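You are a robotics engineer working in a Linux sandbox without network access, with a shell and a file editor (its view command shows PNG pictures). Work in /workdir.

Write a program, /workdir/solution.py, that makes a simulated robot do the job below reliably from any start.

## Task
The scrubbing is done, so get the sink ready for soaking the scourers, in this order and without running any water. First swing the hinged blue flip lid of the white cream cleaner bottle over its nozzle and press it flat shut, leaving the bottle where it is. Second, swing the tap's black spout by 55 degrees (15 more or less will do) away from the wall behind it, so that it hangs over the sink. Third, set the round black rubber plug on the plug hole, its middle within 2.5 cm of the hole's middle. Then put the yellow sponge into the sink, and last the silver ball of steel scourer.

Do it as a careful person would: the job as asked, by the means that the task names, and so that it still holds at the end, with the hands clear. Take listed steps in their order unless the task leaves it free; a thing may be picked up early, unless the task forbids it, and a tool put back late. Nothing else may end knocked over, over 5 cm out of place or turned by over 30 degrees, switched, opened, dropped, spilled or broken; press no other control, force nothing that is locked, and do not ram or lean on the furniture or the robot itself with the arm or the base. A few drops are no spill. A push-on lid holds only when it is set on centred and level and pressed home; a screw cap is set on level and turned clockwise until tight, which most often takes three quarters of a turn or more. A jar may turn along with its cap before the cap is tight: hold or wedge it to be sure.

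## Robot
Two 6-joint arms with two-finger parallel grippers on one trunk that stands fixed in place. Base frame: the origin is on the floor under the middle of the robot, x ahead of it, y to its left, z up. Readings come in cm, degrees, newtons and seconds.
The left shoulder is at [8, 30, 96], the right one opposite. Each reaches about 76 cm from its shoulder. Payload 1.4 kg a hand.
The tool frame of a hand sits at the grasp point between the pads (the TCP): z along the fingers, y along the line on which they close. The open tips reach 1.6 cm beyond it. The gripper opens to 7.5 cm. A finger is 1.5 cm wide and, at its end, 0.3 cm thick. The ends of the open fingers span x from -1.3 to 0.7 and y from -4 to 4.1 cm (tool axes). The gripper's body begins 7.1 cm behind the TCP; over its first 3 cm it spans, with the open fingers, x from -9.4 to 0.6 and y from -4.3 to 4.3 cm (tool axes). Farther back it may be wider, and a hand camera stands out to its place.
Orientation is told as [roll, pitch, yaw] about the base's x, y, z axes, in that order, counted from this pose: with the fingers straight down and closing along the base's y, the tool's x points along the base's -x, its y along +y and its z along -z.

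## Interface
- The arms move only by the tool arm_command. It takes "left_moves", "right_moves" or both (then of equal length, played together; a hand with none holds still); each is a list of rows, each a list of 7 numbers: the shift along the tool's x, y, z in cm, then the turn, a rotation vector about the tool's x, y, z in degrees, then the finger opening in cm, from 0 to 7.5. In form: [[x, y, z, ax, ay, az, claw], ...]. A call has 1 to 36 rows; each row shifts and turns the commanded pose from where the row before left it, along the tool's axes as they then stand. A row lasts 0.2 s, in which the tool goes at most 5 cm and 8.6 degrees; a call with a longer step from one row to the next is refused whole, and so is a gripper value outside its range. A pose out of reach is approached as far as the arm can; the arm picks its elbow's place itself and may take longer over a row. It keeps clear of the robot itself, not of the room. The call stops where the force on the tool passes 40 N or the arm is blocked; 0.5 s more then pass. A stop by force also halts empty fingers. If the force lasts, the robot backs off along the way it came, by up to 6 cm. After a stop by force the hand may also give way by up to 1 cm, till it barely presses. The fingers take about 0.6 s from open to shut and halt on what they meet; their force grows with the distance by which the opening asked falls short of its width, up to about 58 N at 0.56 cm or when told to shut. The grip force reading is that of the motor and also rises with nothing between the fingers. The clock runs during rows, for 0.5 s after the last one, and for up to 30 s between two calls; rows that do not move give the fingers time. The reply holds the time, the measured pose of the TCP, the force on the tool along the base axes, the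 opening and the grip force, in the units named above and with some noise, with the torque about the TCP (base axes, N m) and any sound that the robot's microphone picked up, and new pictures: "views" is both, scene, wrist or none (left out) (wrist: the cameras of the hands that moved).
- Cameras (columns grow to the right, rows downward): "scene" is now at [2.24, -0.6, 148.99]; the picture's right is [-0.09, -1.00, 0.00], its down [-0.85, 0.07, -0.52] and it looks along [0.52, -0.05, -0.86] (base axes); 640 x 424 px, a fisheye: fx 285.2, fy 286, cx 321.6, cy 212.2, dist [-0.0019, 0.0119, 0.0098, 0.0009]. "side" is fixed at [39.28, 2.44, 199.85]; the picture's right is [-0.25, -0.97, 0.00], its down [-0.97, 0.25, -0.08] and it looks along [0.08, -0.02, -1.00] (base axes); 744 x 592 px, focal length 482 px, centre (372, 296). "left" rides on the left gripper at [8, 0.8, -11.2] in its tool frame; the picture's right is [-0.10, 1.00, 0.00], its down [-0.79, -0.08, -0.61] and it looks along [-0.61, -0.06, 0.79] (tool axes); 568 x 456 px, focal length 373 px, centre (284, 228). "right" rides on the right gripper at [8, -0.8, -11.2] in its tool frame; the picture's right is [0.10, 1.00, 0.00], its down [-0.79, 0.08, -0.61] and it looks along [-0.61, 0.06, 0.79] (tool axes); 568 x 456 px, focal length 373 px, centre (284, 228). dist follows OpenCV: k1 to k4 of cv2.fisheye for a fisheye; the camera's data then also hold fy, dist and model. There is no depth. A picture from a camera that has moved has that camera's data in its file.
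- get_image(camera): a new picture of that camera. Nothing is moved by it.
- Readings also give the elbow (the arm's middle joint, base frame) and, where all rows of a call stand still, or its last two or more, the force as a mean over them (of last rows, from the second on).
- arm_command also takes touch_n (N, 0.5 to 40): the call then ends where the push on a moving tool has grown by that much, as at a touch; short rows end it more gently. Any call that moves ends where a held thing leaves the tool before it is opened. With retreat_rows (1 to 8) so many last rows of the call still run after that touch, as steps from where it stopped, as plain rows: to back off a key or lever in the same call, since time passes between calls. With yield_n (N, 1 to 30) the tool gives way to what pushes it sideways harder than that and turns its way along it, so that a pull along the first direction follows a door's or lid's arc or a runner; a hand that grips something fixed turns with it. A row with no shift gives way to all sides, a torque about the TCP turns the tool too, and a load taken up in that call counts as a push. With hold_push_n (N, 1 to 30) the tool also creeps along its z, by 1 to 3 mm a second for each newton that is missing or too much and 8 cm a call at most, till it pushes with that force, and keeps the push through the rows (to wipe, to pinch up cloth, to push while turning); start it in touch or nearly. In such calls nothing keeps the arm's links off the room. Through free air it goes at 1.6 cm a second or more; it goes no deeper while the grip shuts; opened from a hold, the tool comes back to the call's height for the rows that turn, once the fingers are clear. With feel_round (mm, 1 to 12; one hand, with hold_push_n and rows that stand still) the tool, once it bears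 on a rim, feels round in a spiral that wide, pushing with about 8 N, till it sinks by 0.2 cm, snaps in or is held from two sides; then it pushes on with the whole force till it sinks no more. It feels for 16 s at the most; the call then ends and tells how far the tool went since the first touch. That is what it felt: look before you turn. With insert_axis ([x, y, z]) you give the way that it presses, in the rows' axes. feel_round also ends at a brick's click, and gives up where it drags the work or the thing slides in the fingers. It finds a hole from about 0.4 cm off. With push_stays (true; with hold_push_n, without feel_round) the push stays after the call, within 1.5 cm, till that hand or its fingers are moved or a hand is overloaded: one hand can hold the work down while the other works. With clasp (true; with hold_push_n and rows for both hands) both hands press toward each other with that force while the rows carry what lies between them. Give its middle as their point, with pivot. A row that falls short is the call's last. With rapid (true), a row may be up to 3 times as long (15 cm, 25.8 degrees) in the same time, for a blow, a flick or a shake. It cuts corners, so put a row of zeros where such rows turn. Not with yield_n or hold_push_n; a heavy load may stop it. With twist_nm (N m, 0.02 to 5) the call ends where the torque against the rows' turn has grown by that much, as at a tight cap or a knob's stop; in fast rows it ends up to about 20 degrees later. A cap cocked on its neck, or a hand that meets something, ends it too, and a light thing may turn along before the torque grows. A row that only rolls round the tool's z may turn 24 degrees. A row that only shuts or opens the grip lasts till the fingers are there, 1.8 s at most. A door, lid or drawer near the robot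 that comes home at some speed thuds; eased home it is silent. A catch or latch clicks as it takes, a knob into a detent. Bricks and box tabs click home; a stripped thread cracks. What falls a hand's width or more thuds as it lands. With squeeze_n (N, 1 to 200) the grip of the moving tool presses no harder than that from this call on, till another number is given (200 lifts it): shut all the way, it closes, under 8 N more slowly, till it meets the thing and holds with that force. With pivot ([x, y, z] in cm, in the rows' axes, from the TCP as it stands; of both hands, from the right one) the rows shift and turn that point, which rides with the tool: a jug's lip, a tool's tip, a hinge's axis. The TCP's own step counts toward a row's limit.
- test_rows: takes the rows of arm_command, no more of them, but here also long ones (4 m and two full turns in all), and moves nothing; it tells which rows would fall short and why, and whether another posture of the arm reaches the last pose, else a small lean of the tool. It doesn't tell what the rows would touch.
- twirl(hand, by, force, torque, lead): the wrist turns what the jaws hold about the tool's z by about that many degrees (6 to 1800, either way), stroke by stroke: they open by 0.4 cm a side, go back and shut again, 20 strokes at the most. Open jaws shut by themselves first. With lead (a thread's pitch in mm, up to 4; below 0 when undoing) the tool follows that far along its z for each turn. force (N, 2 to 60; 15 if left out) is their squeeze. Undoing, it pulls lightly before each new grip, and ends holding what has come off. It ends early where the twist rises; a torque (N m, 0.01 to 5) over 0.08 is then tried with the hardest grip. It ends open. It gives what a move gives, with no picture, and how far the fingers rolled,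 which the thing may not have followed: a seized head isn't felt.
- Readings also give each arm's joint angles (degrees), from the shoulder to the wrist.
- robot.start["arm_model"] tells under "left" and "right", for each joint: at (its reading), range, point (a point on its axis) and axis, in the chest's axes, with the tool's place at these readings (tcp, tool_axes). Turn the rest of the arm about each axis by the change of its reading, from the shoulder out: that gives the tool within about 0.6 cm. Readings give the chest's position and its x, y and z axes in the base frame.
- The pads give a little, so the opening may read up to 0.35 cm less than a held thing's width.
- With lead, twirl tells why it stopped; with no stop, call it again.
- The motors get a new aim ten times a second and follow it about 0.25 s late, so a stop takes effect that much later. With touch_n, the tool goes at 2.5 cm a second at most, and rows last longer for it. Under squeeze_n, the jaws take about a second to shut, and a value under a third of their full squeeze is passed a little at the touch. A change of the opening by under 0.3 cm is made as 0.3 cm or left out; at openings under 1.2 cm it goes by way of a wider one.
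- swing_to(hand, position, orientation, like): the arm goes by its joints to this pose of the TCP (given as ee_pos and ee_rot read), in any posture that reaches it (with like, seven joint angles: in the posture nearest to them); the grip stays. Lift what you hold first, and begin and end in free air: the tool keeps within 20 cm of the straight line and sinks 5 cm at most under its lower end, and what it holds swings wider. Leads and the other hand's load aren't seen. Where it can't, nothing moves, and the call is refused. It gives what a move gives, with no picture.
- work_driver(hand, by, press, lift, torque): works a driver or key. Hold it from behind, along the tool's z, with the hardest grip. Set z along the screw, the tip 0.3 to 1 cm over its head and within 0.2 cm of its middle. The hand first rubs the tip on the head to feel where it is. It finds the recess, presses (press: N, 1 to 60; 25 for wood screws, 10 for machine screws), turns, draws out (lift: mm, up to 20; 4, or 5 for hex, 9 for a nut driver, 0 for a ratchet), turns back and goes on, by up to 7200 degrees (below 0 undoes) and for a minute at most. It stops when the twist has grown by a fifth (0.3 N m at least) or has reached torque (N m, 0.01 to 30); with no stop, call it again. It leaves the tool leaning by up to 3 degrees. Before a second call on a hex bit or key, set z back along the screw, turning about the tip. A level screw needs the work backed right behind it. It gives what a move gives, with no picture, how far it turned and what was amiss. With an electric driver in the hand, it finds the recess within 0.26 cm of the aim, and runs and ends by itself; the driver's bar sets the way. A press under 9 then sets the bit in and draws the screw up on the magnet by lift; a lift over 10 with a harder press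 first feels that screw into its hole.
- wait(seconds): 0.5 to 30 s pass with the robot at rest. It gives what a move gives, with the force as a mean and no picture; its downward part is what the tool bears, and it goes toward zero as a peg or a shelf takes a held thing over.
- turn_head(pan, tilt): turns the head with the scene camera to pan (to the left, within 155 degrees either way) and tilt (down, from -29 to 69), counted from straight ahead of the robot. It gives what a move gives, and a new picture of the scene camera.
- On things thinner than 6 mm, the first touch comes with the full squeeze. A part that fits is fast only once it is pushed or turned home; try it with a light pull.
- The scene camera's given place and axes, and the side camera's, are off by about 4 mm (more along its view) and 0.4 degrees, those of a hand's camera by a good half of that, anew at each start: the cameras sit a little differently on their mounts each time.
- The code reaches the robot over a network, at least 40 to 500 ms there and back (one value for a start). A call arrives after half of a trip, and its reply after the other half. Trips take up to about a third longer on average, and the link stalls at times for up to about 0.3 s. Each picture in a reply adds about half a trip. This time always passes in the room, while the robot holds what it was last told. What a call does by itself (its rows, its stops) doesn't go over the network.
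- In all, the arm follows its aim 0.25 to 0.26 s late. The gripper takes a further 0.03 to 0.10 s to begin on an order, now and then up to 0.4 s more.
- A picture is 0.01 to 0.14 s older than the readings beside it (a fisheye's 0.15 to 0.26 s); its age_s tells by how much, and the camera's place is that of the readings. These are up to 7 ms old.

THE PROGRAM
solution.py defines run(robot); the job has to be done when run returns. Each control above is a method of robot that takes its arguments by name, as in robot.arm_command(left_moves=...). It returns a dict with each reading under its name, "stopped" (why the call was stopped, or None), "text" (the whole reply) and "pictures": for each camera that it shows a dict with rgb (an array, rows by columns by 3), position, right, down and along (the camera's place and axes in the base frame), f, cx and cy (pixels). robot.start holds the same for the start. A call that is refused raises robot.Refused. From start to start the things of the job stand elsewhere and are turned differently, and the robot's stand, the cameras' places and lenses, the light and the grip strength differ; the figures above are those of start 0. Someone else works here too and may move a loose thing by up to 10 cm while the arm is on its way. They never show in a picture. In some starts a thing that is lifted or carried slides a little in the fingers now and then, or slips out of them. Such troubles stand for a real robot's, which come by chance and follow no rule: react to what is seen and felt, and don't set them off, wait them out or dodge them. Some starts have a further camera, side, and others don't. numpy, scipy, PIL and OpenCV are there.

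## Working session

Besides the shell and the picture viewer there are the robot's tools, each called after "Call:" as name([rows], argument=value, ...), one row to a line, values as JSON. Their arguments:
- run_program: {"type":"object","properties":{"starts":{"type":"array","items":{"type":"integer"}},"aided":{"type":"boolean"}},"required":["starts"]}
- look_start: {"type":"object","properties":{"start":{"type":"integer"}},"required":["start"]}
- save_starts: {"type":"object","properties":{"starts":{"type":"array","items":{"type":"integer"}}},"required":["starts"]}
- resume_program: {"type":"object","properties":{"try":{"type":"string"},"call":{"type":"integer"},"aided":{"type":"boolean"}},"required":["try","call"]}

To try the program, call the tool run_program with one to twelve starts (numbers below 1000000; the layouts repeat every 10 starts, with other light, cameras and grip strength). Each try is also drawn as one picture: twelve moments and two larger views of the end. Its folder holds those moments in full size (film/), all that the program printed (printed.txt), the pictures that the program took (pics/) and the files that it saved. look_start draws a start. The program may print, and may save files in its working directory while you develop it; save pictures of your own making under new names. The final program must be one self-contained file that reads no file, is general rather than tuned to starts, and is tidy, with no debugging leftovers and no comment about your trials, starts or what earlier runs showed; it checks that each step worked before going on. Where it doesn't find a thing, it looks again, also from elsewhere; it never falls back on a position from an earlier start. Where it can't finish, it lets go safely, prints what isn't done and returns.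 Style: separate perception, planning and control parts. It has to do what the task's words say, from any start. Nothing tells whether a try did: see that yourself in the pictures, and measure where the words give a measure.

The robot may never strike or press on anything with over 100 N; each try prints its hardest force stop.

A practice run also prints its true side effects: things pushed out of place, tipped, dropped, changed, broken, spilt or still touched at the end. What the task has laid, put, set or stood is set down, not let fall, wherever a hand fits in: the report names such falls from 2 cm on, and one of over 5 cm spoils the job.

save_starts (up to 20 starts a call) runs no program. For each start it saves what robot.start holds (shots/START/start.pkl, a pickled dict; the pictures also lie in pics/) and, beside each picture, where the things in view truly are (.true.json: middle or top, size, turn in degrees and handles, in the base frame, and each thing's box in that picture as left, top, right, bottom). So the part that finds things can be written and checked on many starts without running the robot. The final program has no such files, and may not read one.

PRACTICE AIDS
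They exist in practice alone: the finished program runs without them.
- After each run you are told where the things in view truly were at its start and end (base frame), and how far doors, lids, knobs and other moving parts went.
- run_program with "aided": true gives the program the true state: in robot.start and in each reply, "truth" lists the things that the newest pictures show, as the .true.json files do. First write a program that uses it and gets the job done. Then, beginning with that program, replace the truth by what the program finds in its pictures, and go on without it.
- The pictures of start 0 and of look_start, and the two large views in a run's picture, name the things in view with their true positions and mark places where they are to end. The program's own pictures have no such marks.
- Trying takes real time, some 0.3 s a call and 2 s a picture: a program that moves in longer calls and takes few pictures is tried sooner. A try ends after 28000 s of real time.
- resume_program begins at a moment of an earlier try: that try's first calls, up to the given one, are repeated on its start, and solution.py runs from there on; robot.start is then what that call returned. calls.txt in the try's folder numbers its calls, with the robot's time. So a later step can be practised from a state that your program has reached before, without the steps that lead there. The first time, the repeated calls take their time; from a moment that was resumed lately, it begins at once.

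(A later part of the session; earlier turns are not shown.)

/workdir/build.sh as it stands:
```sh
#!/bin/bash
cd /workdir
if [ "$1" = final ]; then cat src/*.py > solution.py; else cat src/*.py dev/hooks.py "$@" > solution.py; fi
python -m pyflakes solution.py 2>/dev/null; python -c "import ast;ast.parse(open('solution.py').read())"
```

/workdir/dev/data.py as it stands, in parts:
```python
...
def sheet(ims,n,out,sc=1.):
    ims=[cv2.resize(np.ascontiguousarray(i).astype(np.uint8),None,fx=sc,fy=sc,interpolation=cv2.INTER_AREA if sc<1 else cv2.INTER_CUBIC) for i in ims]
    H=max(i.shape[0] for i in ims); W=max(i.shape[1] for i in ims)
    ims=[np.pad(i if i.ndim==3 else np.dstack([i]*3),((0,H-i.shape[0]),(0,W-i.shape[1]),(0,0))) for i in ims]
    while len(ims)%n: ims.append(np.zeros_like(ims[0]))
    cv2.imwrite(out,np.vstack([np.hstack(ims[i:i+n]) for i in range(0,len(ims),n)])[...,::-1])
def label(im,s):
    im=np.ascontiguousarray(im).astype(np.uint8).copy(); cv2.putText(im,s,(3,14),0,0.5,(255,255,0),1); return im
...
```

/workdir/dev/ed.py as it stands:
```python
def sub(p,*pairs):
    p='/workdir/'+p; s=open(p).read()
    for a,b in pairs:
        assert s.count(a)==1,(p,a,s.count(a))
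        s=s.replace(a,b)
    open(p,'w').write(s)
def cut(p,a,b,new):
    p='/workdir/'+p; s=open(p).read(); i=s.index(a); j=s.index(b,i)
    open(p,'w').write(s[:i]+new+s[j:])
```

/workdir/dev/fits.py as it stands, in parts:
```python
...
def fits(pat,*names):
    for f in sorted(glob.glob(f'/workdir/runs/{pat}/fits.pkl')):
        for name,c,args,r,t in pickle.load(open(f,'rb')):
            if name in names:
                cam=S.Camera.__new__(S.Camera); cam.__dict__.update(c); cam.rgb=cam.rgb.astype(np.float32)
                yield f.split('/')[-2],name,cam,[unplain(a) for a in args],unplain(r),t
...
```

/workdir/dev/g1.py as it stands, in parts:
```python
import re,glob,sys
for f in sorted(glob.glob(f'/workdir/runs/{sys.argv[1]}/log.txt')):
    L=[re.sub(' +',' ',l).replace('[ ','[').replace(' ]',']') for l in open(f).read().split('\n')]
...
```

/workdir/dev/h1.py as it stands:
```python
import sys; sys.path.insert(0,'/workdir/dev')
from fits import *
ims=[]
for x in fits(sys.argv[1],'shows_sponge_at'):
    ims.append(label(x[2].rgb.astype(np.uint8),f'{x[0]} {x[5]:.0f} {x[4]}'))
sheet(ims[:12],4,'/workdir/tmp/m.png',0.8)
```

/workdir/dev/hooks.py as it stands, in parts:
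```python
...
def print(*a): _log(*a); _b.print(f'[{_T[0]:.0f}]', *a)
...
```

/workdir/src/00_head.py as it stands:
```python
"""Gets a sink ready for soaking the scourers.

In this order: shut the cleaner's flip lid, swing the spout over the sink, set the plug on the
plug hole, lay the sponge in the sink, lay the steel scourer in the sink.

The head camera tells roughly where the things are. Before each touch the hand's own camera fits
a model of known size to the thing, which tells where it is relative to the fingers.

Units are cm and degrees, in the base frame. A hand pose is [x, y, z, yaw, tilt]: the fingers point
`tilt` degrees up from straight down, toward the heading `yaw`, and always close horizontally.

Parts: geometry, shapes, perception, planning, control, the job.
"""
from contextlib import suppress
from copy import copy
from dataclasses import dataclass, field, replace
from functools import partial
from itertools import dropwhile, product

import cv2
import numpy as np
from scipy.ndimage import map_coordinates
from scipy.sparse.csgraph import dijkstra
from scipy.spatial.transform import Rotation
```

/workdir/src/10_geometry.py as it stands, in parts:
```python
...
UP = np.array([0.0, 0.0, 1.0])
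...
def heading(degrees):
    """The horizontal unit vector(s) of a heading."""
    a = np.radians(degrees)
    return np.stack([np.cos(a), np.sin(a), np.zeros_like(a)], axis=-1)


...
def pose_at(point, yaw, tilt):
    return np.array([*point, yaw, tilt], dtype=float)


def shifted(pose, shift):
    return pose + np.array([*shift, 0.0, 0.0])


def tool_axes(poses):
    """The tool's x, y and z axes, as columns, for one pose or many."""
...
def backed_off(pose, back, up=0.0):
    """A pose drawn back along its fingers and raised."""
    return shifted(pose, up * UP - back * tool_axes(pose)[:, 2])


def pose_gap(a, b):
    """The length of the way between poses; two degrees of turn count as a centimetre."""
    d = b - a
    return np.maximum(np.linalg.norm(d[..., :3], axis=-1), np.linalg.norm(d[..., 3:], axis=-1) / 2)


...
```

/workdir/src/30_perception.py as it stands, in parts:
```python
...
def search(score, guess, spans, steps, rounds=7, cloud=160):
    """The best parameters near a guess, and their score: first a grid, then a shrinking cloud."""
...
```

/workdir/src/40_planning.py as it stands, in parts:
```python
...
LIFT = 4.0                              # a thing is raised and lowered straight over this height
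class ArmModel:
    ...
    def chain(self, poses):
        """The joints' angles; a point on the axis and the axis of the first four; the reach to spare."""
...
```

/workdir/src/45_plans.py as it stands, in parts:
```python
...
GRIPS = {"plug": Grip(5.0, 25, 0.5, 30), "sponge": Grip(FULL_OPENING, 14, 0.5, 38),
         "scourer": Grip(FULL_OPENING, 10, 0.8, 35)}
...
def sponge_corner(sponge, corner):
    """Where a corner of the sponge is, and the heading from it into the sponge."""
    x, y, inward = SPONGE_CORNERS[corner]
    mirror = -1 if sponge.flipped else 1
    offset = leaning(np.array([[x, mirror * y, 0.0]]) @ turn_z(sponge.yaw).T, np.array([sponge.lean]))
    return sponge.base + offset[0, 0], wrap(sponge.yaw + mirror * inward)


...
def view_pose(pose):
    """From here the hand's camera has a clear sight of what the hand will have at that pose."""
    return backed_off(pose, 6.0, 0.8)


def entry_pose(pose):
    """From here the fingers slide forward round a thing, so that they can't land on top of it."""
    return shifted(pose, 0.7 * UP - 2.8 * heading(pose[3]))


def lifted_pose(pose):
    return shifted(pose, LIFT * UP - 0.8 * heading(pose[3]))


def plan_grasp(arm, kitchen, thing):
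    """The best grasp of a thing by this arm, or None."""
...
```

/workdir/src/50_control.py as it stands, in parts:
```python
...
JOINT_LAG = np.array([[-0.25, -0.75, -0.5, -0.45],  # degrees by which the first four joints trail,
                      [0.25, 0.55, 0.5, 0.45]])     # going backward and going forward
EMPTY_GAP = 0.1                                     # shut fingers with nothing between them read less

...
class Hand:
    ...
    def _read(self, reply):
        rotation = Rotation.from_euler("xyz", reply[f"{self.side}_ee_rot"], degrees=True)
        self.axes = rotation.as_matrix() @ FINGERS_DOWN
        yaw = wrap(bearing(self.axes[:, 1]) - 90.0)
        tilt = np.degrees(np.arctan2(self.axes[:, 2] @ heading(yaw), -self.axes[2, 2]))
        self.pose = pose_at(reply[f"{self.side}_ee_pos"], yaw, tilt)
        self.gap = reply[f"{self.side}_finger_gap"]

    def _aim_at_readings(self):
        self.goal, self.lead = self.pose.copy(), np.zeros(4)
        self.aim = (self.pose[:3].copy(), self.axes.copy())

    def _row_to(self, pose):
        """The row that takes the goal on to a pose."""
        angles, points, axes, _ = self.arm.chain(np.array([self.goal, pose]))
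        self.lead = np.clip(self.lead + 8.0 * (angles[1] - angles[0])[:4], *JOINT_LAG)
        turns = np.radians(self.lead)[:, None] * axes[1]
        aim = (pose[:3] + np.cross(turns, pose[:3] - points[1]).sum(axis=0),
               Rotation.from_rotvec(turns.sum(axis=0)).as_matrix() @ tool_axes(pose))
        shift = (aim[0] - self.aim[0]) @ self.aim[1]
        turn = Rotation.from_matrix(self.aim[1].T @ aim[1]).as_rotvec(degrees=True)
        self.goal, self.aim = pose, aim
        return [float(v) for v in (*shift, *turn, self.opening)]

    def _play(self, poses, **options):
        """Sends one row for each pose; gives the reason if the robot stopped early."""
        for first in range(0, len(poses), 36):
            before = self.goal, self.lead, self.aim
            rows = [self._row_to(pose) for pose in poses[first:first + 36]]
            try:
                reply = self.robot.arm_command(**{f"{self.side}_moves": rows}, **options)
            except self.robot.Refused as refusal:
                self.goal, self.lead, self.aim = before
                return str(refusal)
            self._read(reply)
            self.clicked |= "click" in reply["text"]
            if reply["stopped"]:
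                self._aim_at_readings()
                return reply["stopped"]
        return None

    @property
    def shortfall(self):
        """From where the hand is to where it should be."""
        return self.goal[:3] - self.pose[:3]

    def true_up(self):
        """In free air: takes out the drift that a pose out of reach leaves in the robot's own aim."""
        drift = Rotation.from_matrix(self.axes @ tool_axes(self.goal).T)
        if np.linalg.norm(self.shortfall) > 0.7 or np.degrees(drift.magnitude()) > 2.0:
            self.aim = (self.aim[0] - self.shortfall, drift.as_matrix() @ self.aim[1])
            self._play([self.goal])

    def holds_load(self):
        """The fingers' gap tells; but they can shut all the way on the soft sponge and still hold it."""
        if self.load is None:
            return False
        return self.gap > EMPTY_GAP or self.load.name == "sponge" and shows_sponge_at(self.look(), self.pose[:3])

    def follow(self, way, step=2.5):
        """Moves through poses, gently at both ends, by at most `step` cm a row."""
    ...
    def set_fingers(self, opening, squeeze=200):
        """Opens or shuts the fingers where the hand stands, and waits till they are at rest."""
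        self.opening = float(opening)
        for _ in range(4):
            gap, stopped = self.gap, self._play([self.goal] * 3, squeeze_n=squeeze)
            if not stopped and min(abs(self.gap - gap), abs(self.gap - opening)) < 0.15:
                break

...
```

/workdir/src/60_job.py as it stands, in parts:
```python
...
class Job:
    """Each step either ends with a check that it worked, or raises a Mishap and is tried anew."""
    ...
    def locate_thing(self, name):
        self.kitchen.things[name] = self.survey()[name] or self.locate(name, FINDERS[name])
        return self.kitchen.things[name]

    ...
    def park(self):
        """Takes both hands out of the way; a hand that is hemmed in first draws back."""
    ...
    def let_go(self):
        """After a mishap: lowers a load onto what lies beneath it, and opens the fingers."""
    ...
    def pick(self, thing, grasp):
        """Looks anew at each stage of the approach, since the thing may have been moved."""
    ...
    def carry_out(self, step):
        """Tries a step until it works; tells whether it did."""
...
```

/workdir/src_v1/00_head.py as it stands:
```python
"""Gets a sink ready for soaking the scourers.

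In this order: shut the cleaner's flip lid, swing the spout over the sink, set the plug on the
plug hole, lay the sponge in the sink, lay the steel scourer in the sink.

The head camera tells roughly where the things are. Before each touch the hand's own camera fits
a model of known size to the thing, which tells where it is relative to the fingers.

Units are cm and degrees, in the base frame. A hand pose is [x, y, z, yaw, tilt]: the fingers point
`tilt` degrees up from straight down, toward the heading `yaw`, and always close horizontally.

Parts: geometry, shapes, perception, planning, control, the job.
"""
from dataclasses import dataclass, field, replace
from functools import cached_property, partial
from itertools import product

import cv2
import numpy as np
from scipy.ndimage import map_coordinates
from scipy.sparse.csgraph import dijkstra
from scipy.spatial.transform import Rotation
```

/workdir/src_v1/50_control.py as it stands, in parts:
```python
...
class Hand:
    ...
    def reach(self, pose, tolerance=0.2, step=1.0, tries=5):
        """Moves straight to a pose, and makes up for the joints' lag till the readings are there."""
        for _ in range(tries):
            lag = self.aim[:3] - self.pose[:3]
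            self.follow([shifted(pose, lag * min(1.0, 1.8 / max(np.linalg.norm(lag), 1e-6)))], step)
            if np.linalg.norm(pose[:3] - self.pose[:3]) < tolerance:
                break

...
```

```bash
cd /workdir && sed 's/  */ /g' runs/020_start116/log.txt | cut -c1-330 | grep -v find_ | tail -48; python dev/h1.py '020_start11[06]'
```

```text
 [22] fit_fingers -> [ 0.01 -0.03 -0.29] q=[0.87, 0.72]
[24] right [ 34.6 -34.06 108.24 -8.09 60.5 ] short [ 0.11 0.02 -0.24] gap 7.5 grip 0.0 F [0.3, 0.1, -1.6] 
 [24] fit_fingers -> [ 0.25 -0.27 -0.08] q=[0.82, 0.7]
[33] right [53.65 8.33 92.56 30.62 51. ] short [0.05 0.04 0.12] gap 7.5 grip 0.2 F [-5.8, -5.7, -0.5] 
 [33] fit_sponge -> [58.17 14.4 87.24] yaw 1 q=[0.92]
[38] right [53.31 9.3 89.86 30.87 50.9 ] short [-0.02 0. -0.15] gap 7.5 grip 0.0 F [-2.7, -3.3, 1.8] 
 [38] fit_sponge -> [58.11 14.5 87.26] yaw 2 q=[0.95]
[42] right [55.69 10.78 89.26 30.44 51.5 ] short [ 0.02 -0. -0.31] gap 7.5 grip 0.0 F [-6.2, -5.0, -0.1] 
 [42] fit_sponge -> [58.61 14.22 87.27] yaw 0 q=[0.89]
[49] right [56.42 11.21 90.4 30.08 53.5 ] short [-0.71 -0.43 -1.45] gap 0.22 grip 22.8 F [1.1, 1.6, 1.9] 
[51] right [56.4 11.2 90.19 29.92 53.5 ] short [-0.69 -0.42 -1.24] gap 0.0 grip 45.5 F [2.5, 2.6, 2.1] 
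[53] right [54.95 10.44 92.35 30.4 50.6 ] short [ 0.07 -0.07 0.6 ] gap 0.0 grip 40.9 F [3.1, 3.0, -2.1] 
 [53] shows_sponge_at -> True q=[]
[56] right [52.78 9.36 97.39 30.5 50.5 ] short [ 0.23 -0.16 0.44] gap 0.0 grip 43.4 F [6.5, 6.0, 0.9] 
[59] right [53.11 9.55 98.22 30.33 51.7 ] short [-0.1 -0.35 -0.39] gap 0.0 grip 45.6 F [-7.0, -5.2, -2.0] 
[63] right [53.05 9.34 98.13 30.36 51.7 ] short [-0.04 -0.14 -0.3 ] gap 0.0 grip 42.8 F [-9.8, -9.7, -4.1] 
[72] right [53.06 9.36 98.17 30.38 51.8 ] short [-0.05 -0.16 -0.34] gap 0.0 grip 45.8 F [-5.0, -5.0, -2.1] 
 [72] shows_sponge_at -> True q=[]
RESULT 30 3.2 1.7 tilt 51 [0.0, 0.0, 0.0, 0.0] True
[76] right [56.15 10.88 90.38 29.72 52.7 ] short [-0.44 -0.1 -1.13] gap 0.0 grip 41.3 F [0.6, -2.0, 2.8] 
[78] right [56.3 10.78 90.25 29.52 53. ] short [-0.59 -0. -1. ] gap 7.46 grip 0.0 F [-2.1, -2.0, 2.6] 
[81] right [51.66 8.35 93.33 30.55 50.61] short [0.02 0.08 0.49] gap 7.46 grip 0.1 F [3.1, -0.6, -1.1] 
[87] right [ 34.52 -34.05 108.14 -8.25 60.3 ] short [ 0.19 0.01 -0.14] gap 7.46 grip 0.0 F [1.9, 1.3, 1.0] 
[95] right [47.65 7.35 93.67 53.31 39.2 ] short [-0.02 -0.15 -0.11] gap 7.46 grip 0.0 F [-9.0, -7.3, -2.5] 
 [95] fit_sponge -> [48.94 14.5 87.12] yaw 23 q=[0.9]
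[101] right [46.24 8. 89.27 53.91 38.9 ] short [ 0.18 -0.11 0.35] gap 7.46 grip 0.0 F [-4.8, -5.7, -0.2] 
 [101] fit_sponge -> [48.86 14.48 87.35] yaw 29 q=[0.8]
[106] right [48.23 10.26 89.56 53.91 39.1 ] short [ 0.17 -0.17 -0.22] gap 7.46 grip 0.1 F [-6.0, -4.8, -0.6] 
 [106] fit_sponge -> [49.37 14.96 87.19] yaw 26 q=[0.89]
[114] right [48.47 10.54 89.85 54.08 40. ] short [-0.07 -0.45 -0.51] gap 1.63 grip 8.9 F [-1.6, -1.4, 1.8] 
[115] right [48.52 10.67 89.94 54.08 40.3 ] short [-0.12 -0.58 -0.6 ] gap 0.32 grip 17.2 F [-7.6, -6.3, -0.1] 
[116] right [48.55 10.65 90.06 54.08 40.3 ] short [-0.15 -0.56 -0.72] gap 0.32 grip 16.7 F [-3.5, -2.3, 0.2] 
[119] right [47.84 9.45 93.16 53.64 38.8 ] short [ 0.08 -0.01 0.18] gap 0.32 grip 17.3 F [2.0, 2.3, -1.9] 
 [119] shows_sponge_at -> True q=[]
[121] right [46.82 7.71 98.35 53.2 38.6 ] short [-0.02 0.21 0.32] gap 0.31 grip 16.6 F [-5.4, -4.2, -4.0] 
[125] right [46.59 8.03 98.8 53.75 39.5 ] short [ 0.21 -0.11 -0.13] gap 0.31 grip 17.1 F [-0.9, -1.0, 0.3] 
[128] right [46.78 8.24 98.96 53.82 39.5 ] short [ 0.02 -0.32 -0.29] gap 0.3 grip 15.7 F [-6.1, -5.3, -2.7] 
[137] right [46.78 8.28 98.98 53.82 39.5 ] short [ 0.02 -0.36 -0.31] gap 0.3 grip 15.4 F [-4.6, -3.0, -2.5] 
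 [137] shows_sponge_at -> True q=[]
RESULT 14 3.2 1.7 tilt 39 [0.32, 0.31, 0.3, 0.3] True
[141] right [52.68 9.67 94.8 36.8 39.3 ] short [ 3.03 1.11 -5.16] gap 0.3 grip 15.8 F [-4.4, -2.8, 0.7] ['right hand out of reach, approached as far as the arm can: row 13 (row 13: the arm is stretched; short by 0.9 cm and 2.0 degrees)']
[143] right [52.7 9.63 94.68 36.84 39.1 ] short [ 3.01 1.15 -5.04] gap 7.5 grip 0.1 F [-0.8, 0.1, 0.7] 
[146] right [ 49.26 7.42 100.1 36.9 38.7 ] short [ 3.19 1.45 -5. ] gap 7.5 grip 0.2 F [-5.5, -5.1, -2.8] 
[152] right [ 36.58 -37.49 113.14 -1.95 59.6 ] short [-1.87 3.45 -5.14] gap 7.5 grip 0.1 F [0.9, 1.3, -0.2] 
RESULT 50 3.2 1.7 FAIL row 1 steps farther than a row can; nothing moved
RESULT 30 2.5 1.7 FAIL row 1 steps farther than a row can; nothing moved
RESULT 30 3.8 1.7 FAIL row 1 steps farther than a row can; nothing moved
RESULT 7 3.2 1.7 FAIL row 1 steps farther than a row can; nothing moved
```

View /workdir/tmp/m.png

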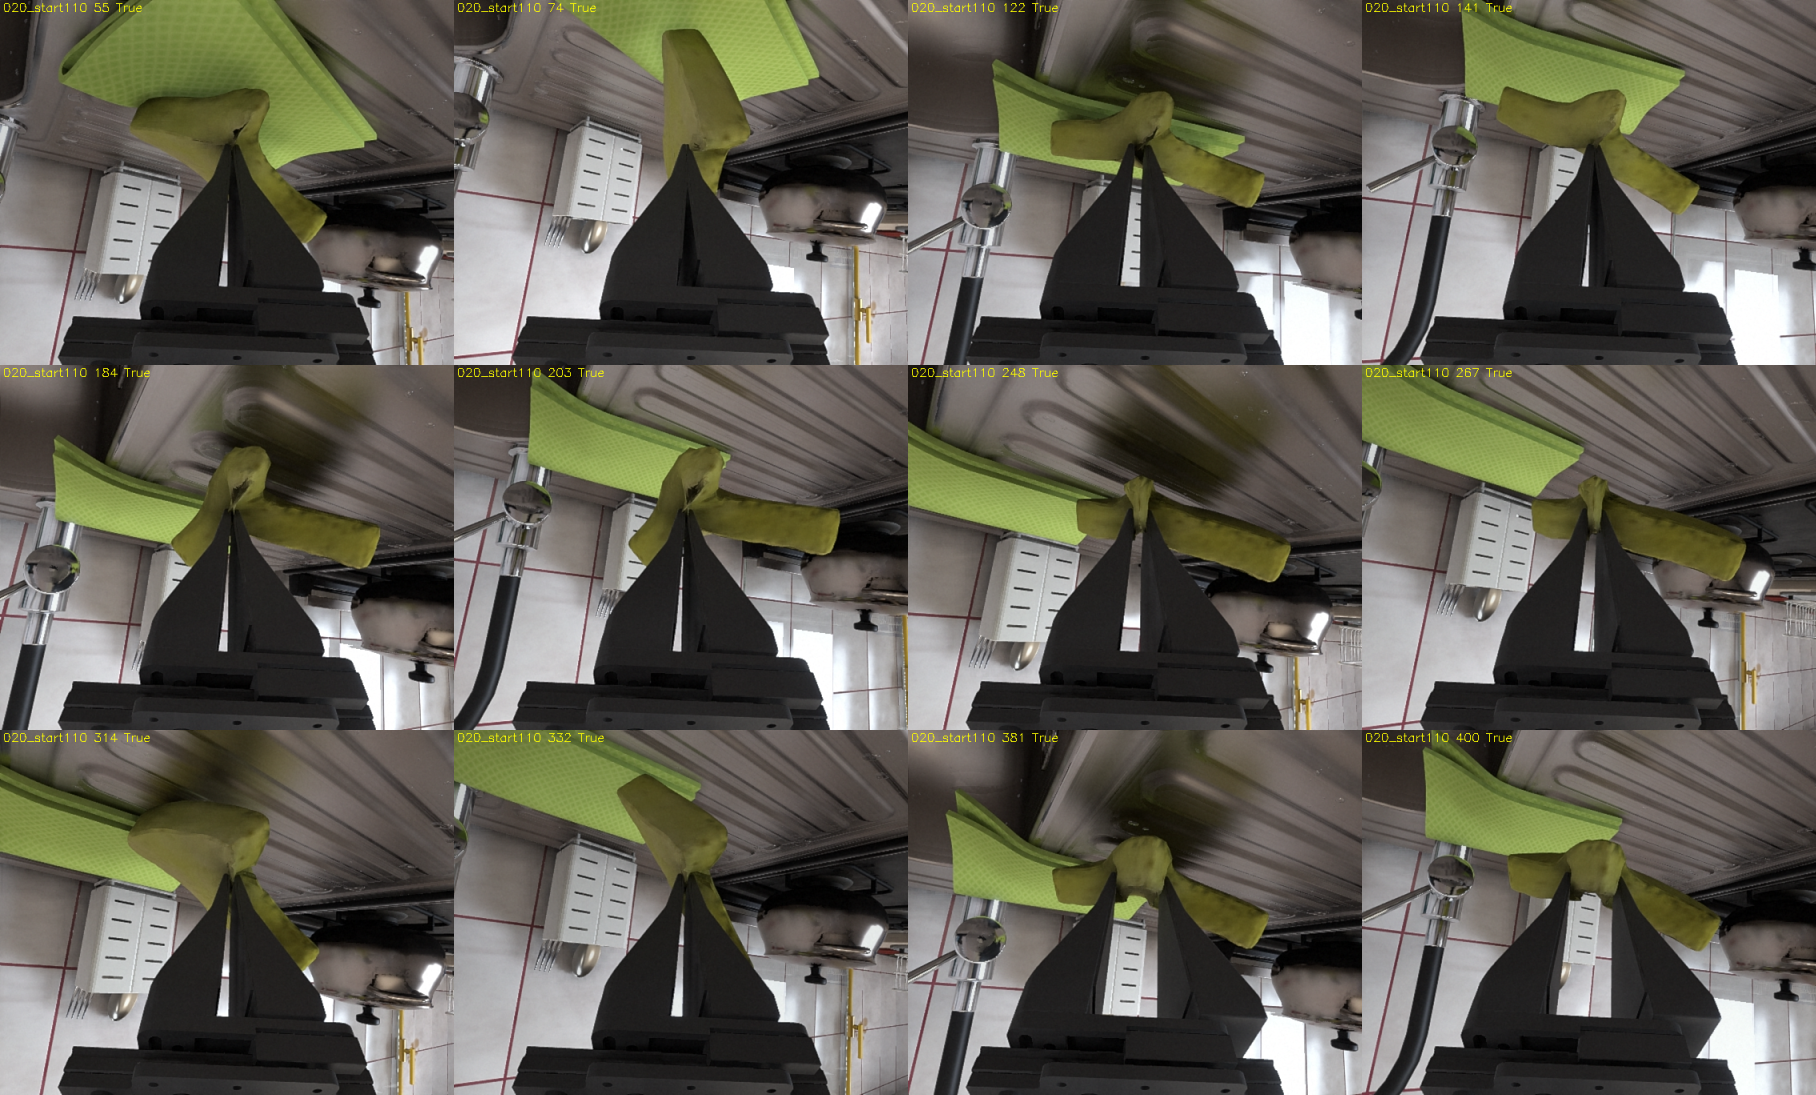

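```bash
cd /workdir && python - <<'E'
import sys; sys.path.insert(0,'dev')
from ed import *
cut('src/50_control.py',"    def _row_to(self, pose):","    @property\n    def shortfall",'''    def _row_to(self, pose):
        """The row that takes the goal on to a pose."""
        angles, points, axes, _ = self.arm.chain(np.array([self.goal, pose]))
        self.lead = np.clip(self.lead + 8.0 * (angles[1] - angles[0])[:4], *JOINT_LAG)
        turns = np.radians(self.lead)[:, None] * axes[1]
        (place, frame), aim = self.aim, pose[:3] + np.cross(turns, pose[:3] - points[1]).sum(axis=0)
        shift = (aim - place) @ frame
        turn = Rotation.from_matrix(frame.T @ Rotation.from_rotvec(turns.sum(axis=0)).as_matrix() @ tool_axes(pose))
        shift *= ROW_SHIFT / max(np.linalg.norm(shift), ROW_SHIFT)
        turn = turn.as_rotvec(degrees=True) * ROW_TURN / max(np.degrees(turn.magnitude()), ROW_TURN)
        self.goal = pose
        self.aim = place + frame @ shift, frame @ Rotation.from_rotvec(turn, degrees=True).as_matrix()
        return [float(v) for v in (*shift, *turn, self.opening)]

    def _play(self, poses, **options):
        """Sends one row for each pose; gives the reason if the robot ended early."""
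        for first in range(0, len(poses), 36):
            rows, before = [], []
            for pose in poses[first:first + 36]:
                before.append((self.goal, self.lead, self.aim))
                rows.append(self._row_to(pose))
            try:
                reply = self.robot.arm_command(**{f"{self.side}_moves": rows}, **options)
            except self.robot.Refused as refusal:
                self.goal, self.lead, self.aim = before[0]
                return str(refusal)
            self._read(reply)
            self.clicked |= "click" in reply["text"]
            if reply["stopped"]:
                self._aim_at_readings()
                return reply["stopped"]
            last_row = re.search(r"out of reach.*?row (\\d+)", reply["text"])
            if last_row:
                self.goal, self.lead, self.aim = before[int(last_row[1]) - 1]
                return "the arm doesn't reach that far" if pose_gap(self.goal, poses[-1]) > 1.5 else None
        return None

''')
sub('src/50_control.py',("            self._play([self.goal])\n","            self._play([self.goal] * 3)\n"),
("EMPTY_GAP = 0.1 ","ROW_SHIFT, ROW_TURN = 4.8, 8.3                      # the most that a row may ask\nEMPTY_GAP = 0.1 "))
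sub('src/00_head.py',("from contextlib","import re\nfrom contextlib"))
E
cat > dev/x_sp.py <<'E'

_P = dict(depth=3.2, up=2.1)
_gp = grasp_pose
def grasp_pose(thing, grasp):
    if thing.name != "sponge": return _gp(thing, grasp)
    tip, inward = sponge_corner(thing, grasp.corner)
    return pose_at(tip + _P['depth'] * heading(inward) - 0.5 * heading(grasp.yaw) + _P['up'] * UP, grasp.yaw, grasp.tilt)
def _run(robot):
    job = Job(robot); job.carry_out(job.get_ready)
    hand = job.hands['right']
    g = hand.goal.copy()
    try: hand.follow([shifted(g, [45, -10, 25]), g])
    except Mishap as m: print('reach test', m, hand.goal, hand.pose)
    hand.follow([g]); print('back', hand.shortfall); hand.true_up(); print('trued', hand.shortfall)
    GRIPS['sponge'].least_gap = -1
    home = None
    for squeeze, depth, up in [(7, 2.9, 1.8), (25, 2.3, 1.8), (5, 2.9, 1.8), (12, 2.5, 1.8)]:
        GRIPS['sponge'].squeeze = squeeze; _P.update(depth=depth, up=up)
        try:
            job.park()
            thing = job.locate_thing('sponge')
            grasp = plan_grasp(job.hands['right'].arm, job.kitchen, thing)
            if grasp is None: print('no grasp'); break
            hand = job.pick(thing, grasp)
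            g = [hand.gap]; start = shifted(hand.goal, -LIFT * UP + 0.8 * heading(hand.goal[3]))
            hand.follow([backed_off(hand.goal, 3, 3)], 1.8); up_pose = hand.goal
            for _ in range(2):
                hand.follow([shifted(up_pose, [0, -14, 0]) - [0, 0, 0, 10, 10], up_pose], 2.5); g.append(hand.gap)
            hand._read(robot.wait(seconds=5)); g.append(hand.gap)
            print('RESULT', squeeze, depth, up, 'tilt', grasp.tilt, g, hand.holds_load())
            back = shifted(start, -0.7 * heading(start[3]))
            hand.follow([lifted_pose(back), shifted(back, 0.3 * UP)], 0.8)
            hand.set_fingers(7.5); hand.load = None
            hand.follow([entry_pose(hand.goal), view_pose(hand.goal)], 0.8)
        except Mishap as m:
            print('RESULT', squeeze, depth, up, 'FAIL', m); job.let_go()
E
./build.sh dev/x_sp.py
```

```text
(no output)
```

Call:
run_program(starts=[112,116,113])

```text
start 112: the program ran to its end; ended at 250 s after 94 calls; force stops 0; side effects: none; picture: runs/021_start112/film.png
truly, at the start (base frame, cm): cream cleaner flip lid middle [49.8, 21.5, 108.2], turned to 120.0 degrees (shut 0.0, open 150.0); tap spout middle [82.8, -17.4, 110.6], turned to 55.0 degrees (shut -100.0, open 60.0); sink plug middle [44.0, 1.4, 87.5], turned -80.0 degrees; plug hole top [61.5, -23.7, 71.8], turned -90.0 degrees; sponge middle [63.3, 8.6, 88.0]; sink top [63.8, -23.8, 72.4], turned -90.0 degrees; steel scourer middle [42.5, 9.5, 87.7]; oven knob middle [33.7, 37.5, 79.0], turned to 0.0 degrees (shut 0.0, open 240.0); cream cleaner middle [46.5, 21.5, 96.3], turned -90.0 degrees; pan support middle [50.5, 44.9, 86.2], turned -90.0 degrees; back right ring knob middle [33.7, 61.5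, 79.0], turned to 0.0 degrees (shut 0.0, open 160.0); sponge cloth middle [63.1, 7.6, 86.5], its own corners [[57.5, 16.7, 86.2], [56.9, -1.2, 86.2], [57.7, -1.0, 86.6], [58.3, 16.8, 86.6]], 53% lying open; right sink cupboard door middle [37.3, -29.8, 46.4], turned to 0.0 degrees (shut 0.0, open 88.0)
truly, at the end (base frame, cm): cream cleaner flip lid middle [49.8, 21.5, 108.2], turned to 120.0 degrees (shut 0.0, open 150.0); tap spout middle [82.8, -17.4, 110.6], turned to 55.0 degrees (shut -100.0, open 60.0); sink plug middle [44.0, 1.4, 87.5], turned -80.0 degrees; plug hole top [61.5, -23.7, 71.8], turned -90.0 degrees; sponge middle [60.9, 7.6, 88.0]; sink top [63.8, -23.8, 72.4], turned -90.0 degrees; steel scourer middle [42.5, 9.5, 87.7]; sponge cloth middle [64.8, 7.7, 86.6], its own corners [[60.4, 17.4, 86.2], [57.6, -0.3, 86.2], [58.4, -0.2, 86.6], [61.2, 17.4, 86.6]], 52% lying open; cream cleaner middle [46.5, 21.5, 96.3], turned -90.0 degrees; tap heat knob middle [79.7, -6.0, 92.6], turned to -0.0 degrees (shut 0.0, open 95.0); tap lever middle [79.9, -10.3, 96.1], turned to 0.0 degrees (shut 0.0, open 30.0); small burner cap middle [50.5, 44.9, 86.4], turned -90.0 degrees; pan support middle [50.5, 44.9, 86.2], turned -90.0 degrees; oven knob middle [33.7, 37.5, 79.0], turned to 0.0 degrees (shut 0.0, open 240.0); cutlery holder middle [89.1, 10.4, 92.7], turned -93.0 degrees; back right ring knob middle [33.7, 61.5, 79.0], turned to 0.0 degrees (shut 0.0, open 160.0)
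truly, parts that move: cream cleaner flip lid turns from 0 (shut) to 150 (open) degrees: 120 at the start, 120 to 120 on the way, 120 at the end; tap spout turns from -100 (shut) to 60 (open) degrees: 55 at the start, 55 to 55 on the way, 55 at the end; oven knob turns from 0 (shut) to 240 (open) degrees: 0 at the start, 0 to 0 on the way, 0 at the end; back right ring knob turns from 0 (shut) to 160 (open) degrees: 0 at the start, 0 to 0 on the way, 0 at the end; right sink cupboard door turns from 0 (shut) to 88 (open) degrees: 0 at the start, 0 to 0 on the way, 0 at the end; front right ring knob turns from 0 (shut) to 160 (open) degrees: 0 at the start, 0 to 0 on the way, 0 at the end; hand soap pump slides from 0 (shut) to 11 (open) mm: -0 at the start, -0 to -0 on the way, -0 at the end; dish spray trigger turns from 0 (shut) to 20 (open) degrees: -0 at the start, -0 to -0 on the way, -0 at the end
[28] reach test the arm doesn't reach that far [ 56.36 -38.86 120.03  -8.    60.  ] [ 57.76 -39.26 119.82  -8.63  58.5 ]
[31] back [-1.22  0.28 -0.8 ]
[32] trued [0.19 0.01 0.  ]
[75] RESULT 7 2.9 1.8 tilt 51 [2.65, 2.65, 2.65, 2.65] True
[131] RESULT 25 2.3 1.8 tilt 48 [1.2, 1.2, 1.2, 1.2] True
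[185] RESULT 5 2.9 1.8 tilt 45 [3.95, 3.95, 3.95, 3.95] True
[241] RESULT 12 2.5 1.8 tilt 45 [2.15, 2.15, 2.15, 2.15] True

start 116: the program ran to its end; ended at 152 s after 57 calls; force stops 0; side effects: none; picture: runs/021_start116/film.png
truly, at the start (base frame, cm): cream cleaner flip lid middle [45.2, 25.9, 108.2], turned to 120.0 degrees (shut 0.0, open 150.0); tap spout middle [77.8, -12.4, 110.6], turned to 55.0 degrees (shut -100.0, open 60.0); sink plug middle [47.2, 17.8, 87.5], turned -99.0 degrees; plug hole top [56.5, -18.7, 71.8], turned -90.0 degrees; sponge middle [58.3, 13.6, 88.0]; sink top [58.8, -18.8, 72.4], turned -90.0 degrees; steel scourer middle [37.5, 14.5, 87.7]; small burner cap middle [45.5, 49.9, 86.4], turned -90.0 degrees; pan support middle [45.5, 49.9, 86.2], turned -90.0 degrees; oven knob middle [28.7, 42.5, 79.0], turned to 0.0 degrees (shut 0.0, open 240.0); cream cleaner middle [42.0, 26.7, 96.3], turned -104.0 degrees; pan support middle [71.0, 49.9, 86.2], turned -90.0 degrees; belly pot middle [71.0, 49.9, 92.7], turned -138.0 degrees; sponge cloth middle [58.1, 12.6, 86.5], its own corners [[52.5, 21.7, 86.2], [51.9, 3.8, 86.2], [52.7, 4.0, 86.6], [53.3, 21.8, 86.6]], 53% lying open; pot lid middle [71.0, 49.9, 99.5], turned -90.0 degrees; hand soap bottle middle [79.9, -32.6, 92.1], turned -90.0 degrees
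truly, at the end (base frame, cm): cream cleaner flip lid middle [45.2, 25.9, 108.2], turned to 120.0 degrees (shut 0.0, open 150.0); tap spout middle [77.8, -12.4, 110.6], turned to 55.0 degrees (shut -100.0, open 60.0); sink plug middle [47.2, 17.8, 87.5], turned -99.0 degrees; plug hole top [56.5, -18.7, 71.8], turned -90.0 degrees; sponge middle [58.0, 15.2, 88.0]; sink top [58.8, -18.8, 72.4], turned -90.0 degrees; steel scourer middle [37.5, 14.5, 87.7]; cream cleaner middle [42.0, 26.7, 96.3], turned -104.0 degrees; small burner cap middle [45.5, 49.9, 86.4], turned -90.0 degrees; pan support middle [45.5, 49.9, 86.2], turned -90.0 degrees; oven knob middle [28.7, 42.5, 79.0], turned to 0.0 degrees (shut 0.0, open 240.0); back right ring knob middle [28.7, 66.5, 79.0], turned to 0.0 degrees (shut 0.0, open 160.0); pot lid middle [71.0, 49.9, 99.5], turned -90.0 degrees; sponge cloth middle [61.9, 20.4, 86.5], its own corners [[62.7, 31.0, 86.2], [51.8, 16.9, 86.2], [52.4, 16.6, 86.6], [63.5, 30.6, 86.6]], 53% lying open; front right ring knob middle [28.7, 74.0, 79.0], turned to 0.0 degrees (shut 0.0, open 160.0); belly pot middle [71.0, 49.9, 92.7], turned -138.0 degrees
truly, parts that move: cream cleaner flip lid turns from 0 (shut) to 150 (open) degrees: 120 at the start, 120 to 120 on the way, 120 at the end; tap spout turns from -100 (shut) to 60 (open) degrees: 55 at the start, 55 to 55 on the way, 55 at the end; oven knob turns from 0 (shut) to 240 (open) degrees: 0 at the start, 0 to 0 on the way, 0 at the end; hand soap pump slides from 0 (shut) to 11 (open) mm: -0 at the start, -0 to -0 on the way, -0 at the end; right sink cupboard door turns from 0 (shut) to 88 (open) degrees: 0 at the start, 0 to 0 on the way, 0 at the end; back right ring knob turns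 from 0 (shut) to 160 (open) degrees: 0 at the start, 0 to 0 on the way, 0 at the end; front right ring knob turns from 0 (shut) to 160 (open) degrees: 0 at the start, 0 to 0 on the way, 0 at the end; dish spray trigger turns from 0 (shut) to 20 (open) degrees: -0 at the start, -0 to -0 on the way, -0 at the end
[30] reach test the arm doesn't reach that far [ 56.36 -38.85 120.03  -8.    60.  ] [ 57.83 -39.32 120.77  -8.47  60.3 ]
[34] back [-1.19  0.22 -0.85]
[35] trued [-0.06  0.05 -0.05]
[78] RESULT 7 2.9 1.8 tilt 51 [2.58, 2.58, 2.58, 2.58] True
[136] RESULT 25 2.3 1.8 tilt 48 [0.13, 0.12, 0.12, 0.12] True
[151] no grasp

start 113: the program ran to its end; ended at 264 s after 95 calls; force stops 0; side effects: none; picture: runs/021_start113/film.png
truly, at the start (base frame, cm): cream cleaner flip lid middle [49.8, 16.5, 108.2], turned to 120.0 degrees (shut 0.0, open 150.0); tap spout middle [82.8, -22.4, 110.6], turned to 55.0 degrees (shut -100.0, open 60.0); sink plug middle [47.3, -2.0, 87.5], turned 106.0 degrees; plug hole top [61.5, -28.8, 71.8], turned -90.0 degrees; sponge middle [63.3, 3.6, 88.0]; sink top [63.8, -28.8, 72.4], turned -90.0 degrees; steel scourer middle [42.5, 4.5, 87.7]; oven knob middle [33.7, 32.5, 79.0], turned to 0.0 degrees (shut 0.0, open 240.0); pan support middle [50.5, 39.9, 86.2], turned -90.0 degrees; cream cleaner middle [46.5, 16.5, 96.3], turned -90.0 degrees; back right ring knob middle [33.7, 56.5, 79.0], turned to 0.0 degrees (shut 0.0, open 160.0); sponge cloth middle [63.1, 2.6, 86.5], its own corners [[57.5, 11.7, 86.2], [56.9, -6.2, 86.2], [57.7, -6.0, 86.6], [58.3, 11.8, 86.6]], 53% lying open; pan support middle [76.0, 39.9, 86.2], turned -90.0 degrees; belly pot middle [76.0, 39.9, 92.7], turned -138.0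 degrees; pot lid middle [76.0, 39.9, 99.5], turned -90.0 degrees; right sink cupboard door middle [37.3, -34.8, 46.4], turned to 0.0 degrees (shut 0.0, open 88.0)
truly, at the end (base frame, cm): cream cleaner flip lid middle [49.8, 16.5, 108.2], turned to 120.0 degrees (shut 0.0, open 150.0); tap spout middle [82.8, -22.4, 110.6], turned to 55.0 degrees (shut -100.0, open 60.0); sink plug middle [47.3, -2.0, 87.5], turned 106.0 degrees; plug hole top [61.5, -28.8, 71.8], turned -90.0 degrees; sponge middle [66.5, 3.8, 87.8]; sink top [63.8, -28.8, 72.4], turned -90.0 degrees; steel scourer middle [42.5, 4.5, 87.7]; sponge cloth middle [73.3, 7.6, 86.6], its own corners [[68.5, 17.1, 86.2], [66.5, -0.7, 86.2], [67.3, -0.6, 86.6], [69.3, 17.1, 86.6]], 52% lying open; cream cleaner middle [46.5, 16.5, 96.3], turned -90.0 degrees; tap heat knob middle [79.7, -11.0, 92.6], turned to -0.0 degrees (shut 0.0, open 95.0); tap lever middle [79.9, -15.3, 96.1], turned to 0.0 degrees (shut 0.0, open 30.0); small burner cap middle [50.5, 39.9, 86.4], turned -90.0 degrees; pan support middle [50.5, 39.9, 86.2], turned -90.0 degrees; oven knob middle [33.7, 32.5, 79.0], turned to 0.0 degrees (shut 0.0, open 240.0); cutlery holder middle [89.1, 5.4, 92.7], turned -93.0 degrees; fork middle [89.6, 2.9, 95.7], turned -22.0 degrees
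truly, parts that move: cream cleaner flip lid turns from 0 (shut) to 150 (open) degrees: 120 at the start, 120 to 120 on the way, 120 at the end; tap spout turns from -100 (shut) to 60 (open) degrees: 55 at the start, 55 to 55 on the way, 55 at the end; oven knob turns from 0 (shut) to 240 (open) degrees: 0 at the start, 0 to 0 on the way, 0 at the end; back right ring knob turns from 0 (shut) to 160 (open) degrees: 0 at the start, 0 to 0 on the way, 0 at the end; right sink cupboard door turns from 0 (shut) to 88 (open) degrees: 0 at the start, 0 to 0 on the way, 0 at the end; tap lever turns from 0 (shut) to 30 (open) degrees: 0 at the start, 0 to 0 on the way, 0 at the end; tap heat knob turns from 0 (shut) to 95 (open) degrees: -0 at the start, -0 to -0 on the way, -0 at the end; front right ring knob turns from 0 (shut) to 160 (open) degrees: 0 at the start, 0 to 0 on the way, 0 at the end
[30] reach test the arm doesn't reach that far [ 56.36 -38.85 120.03  -8.    60.  ] [ 57.7  -39.25 121.23  -8.54  61.2 ]
[33] back [-1.04  0.27 -0.62]
[35] trued [-0.04 -0.07 -0.07]
[78] RESULT 7 2.9 1.8 tilt 45 [1.94, 1.91, 1.91, 1.91] True
[135] RESULT 25 2.3 1.8 tilt 45 [0.13, 0.13, 0.13, 0.13] True
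[196] RESULT 5 2.9 1.8 tilt 48 [2.51, 2.51, 2.51, 2.51] True
[255] RESULT 12 2.5 1.8 tilt 48 [2.0, 1.98, 1.98, 1.98] True
```

```bash
cd /workdir && cat > dev/h2.py <<'E'
import sys; sys.path.insert(0,'/workdir/dev')
from fits import *
ims=[]
for x in fits(sys.argv[1],'shows_sponge_at','fit_sponge'):
    ims.append(label(x[2].rgb.astype(np.uint8)[:300],f'{x[0]} {x[1]} {x[5]:.0f}'))
sheet(ims[:30],5,'/workdir/tmp/m.png',0.68)
E
python dev/h2.py '021_start11[36]'
```

```text
(no output)
```

View /workdir/tmp/m.png

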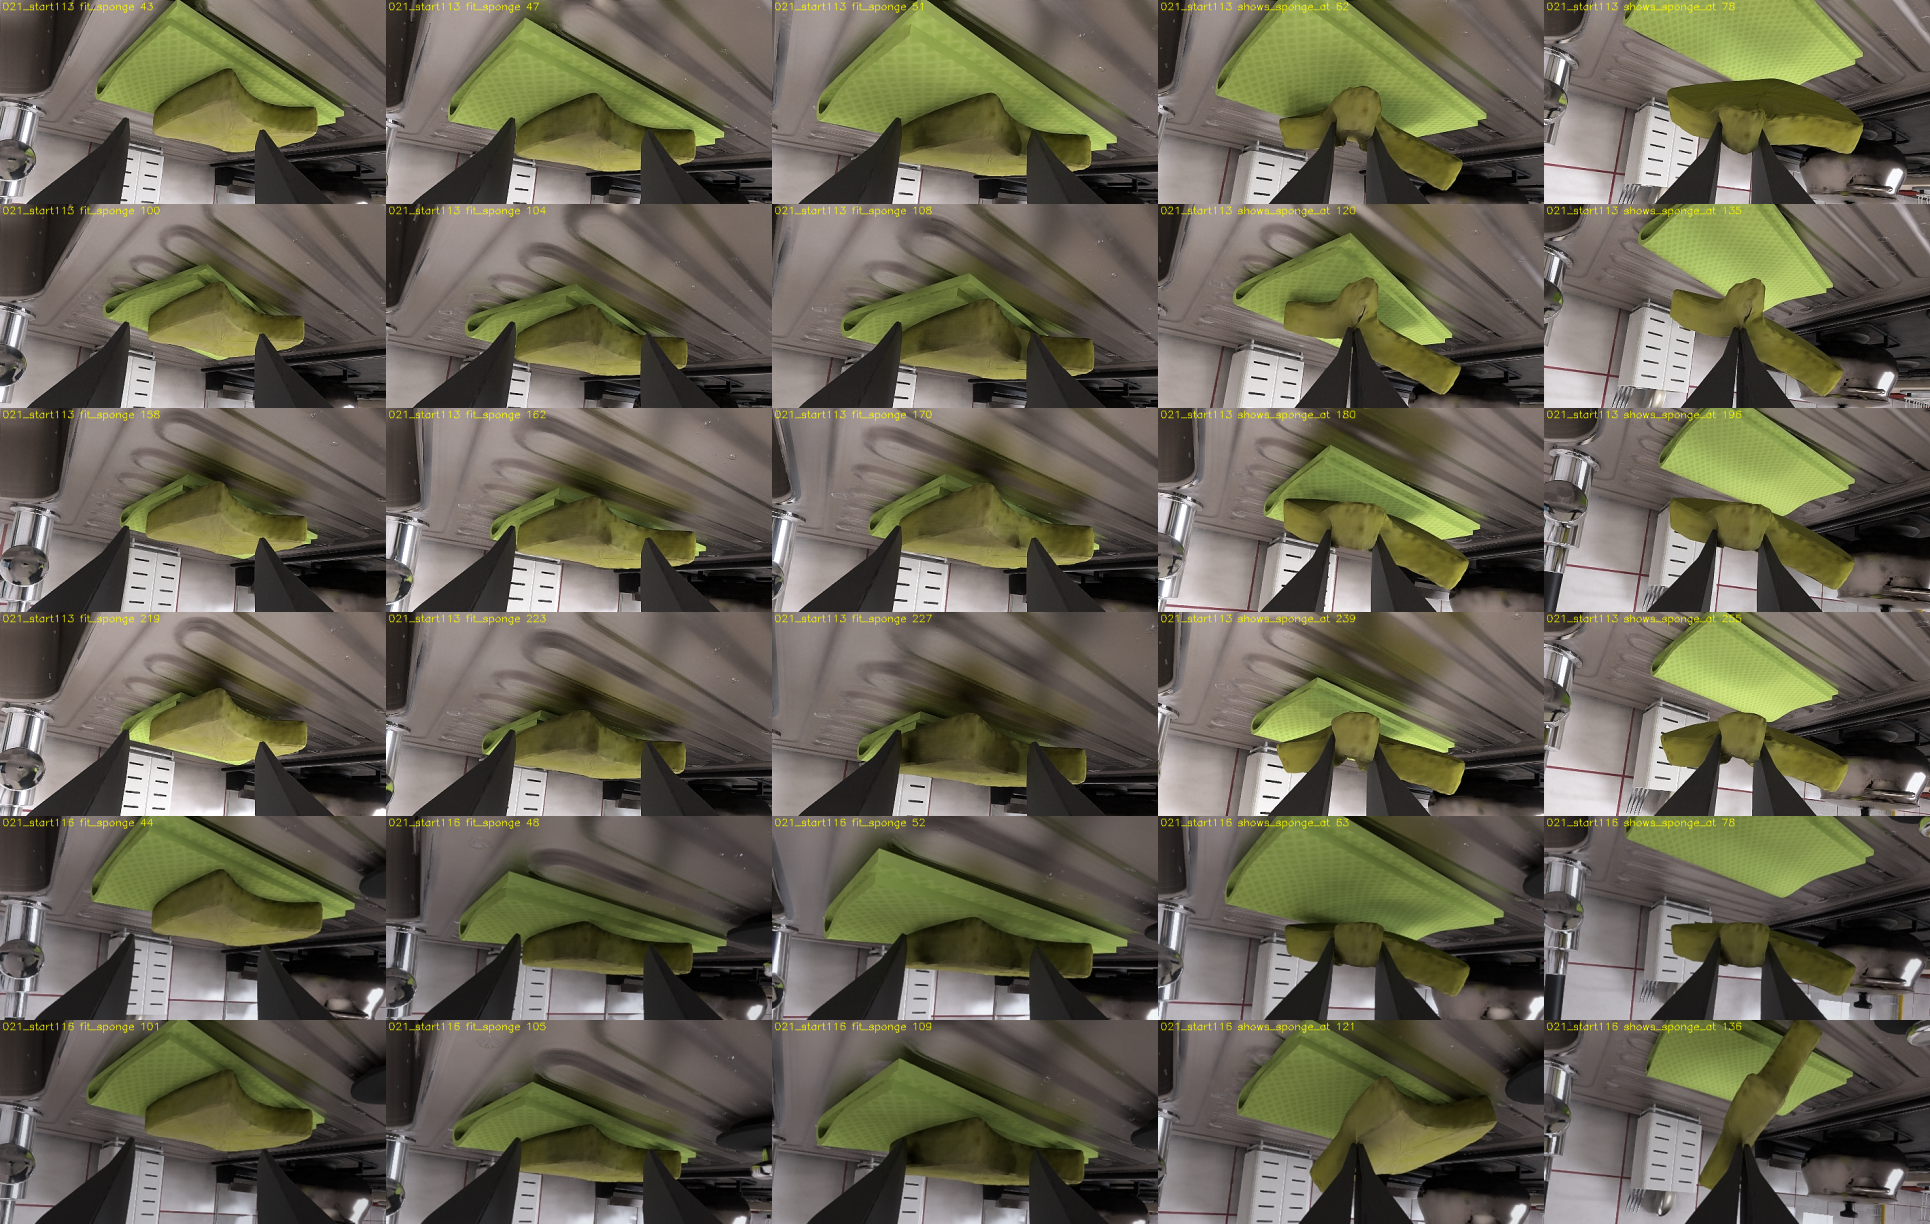

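```bash
cd /workdir && python dev/fits.py '019_start11[69]' fit_plug 100,170
```

```text
(no output)
```

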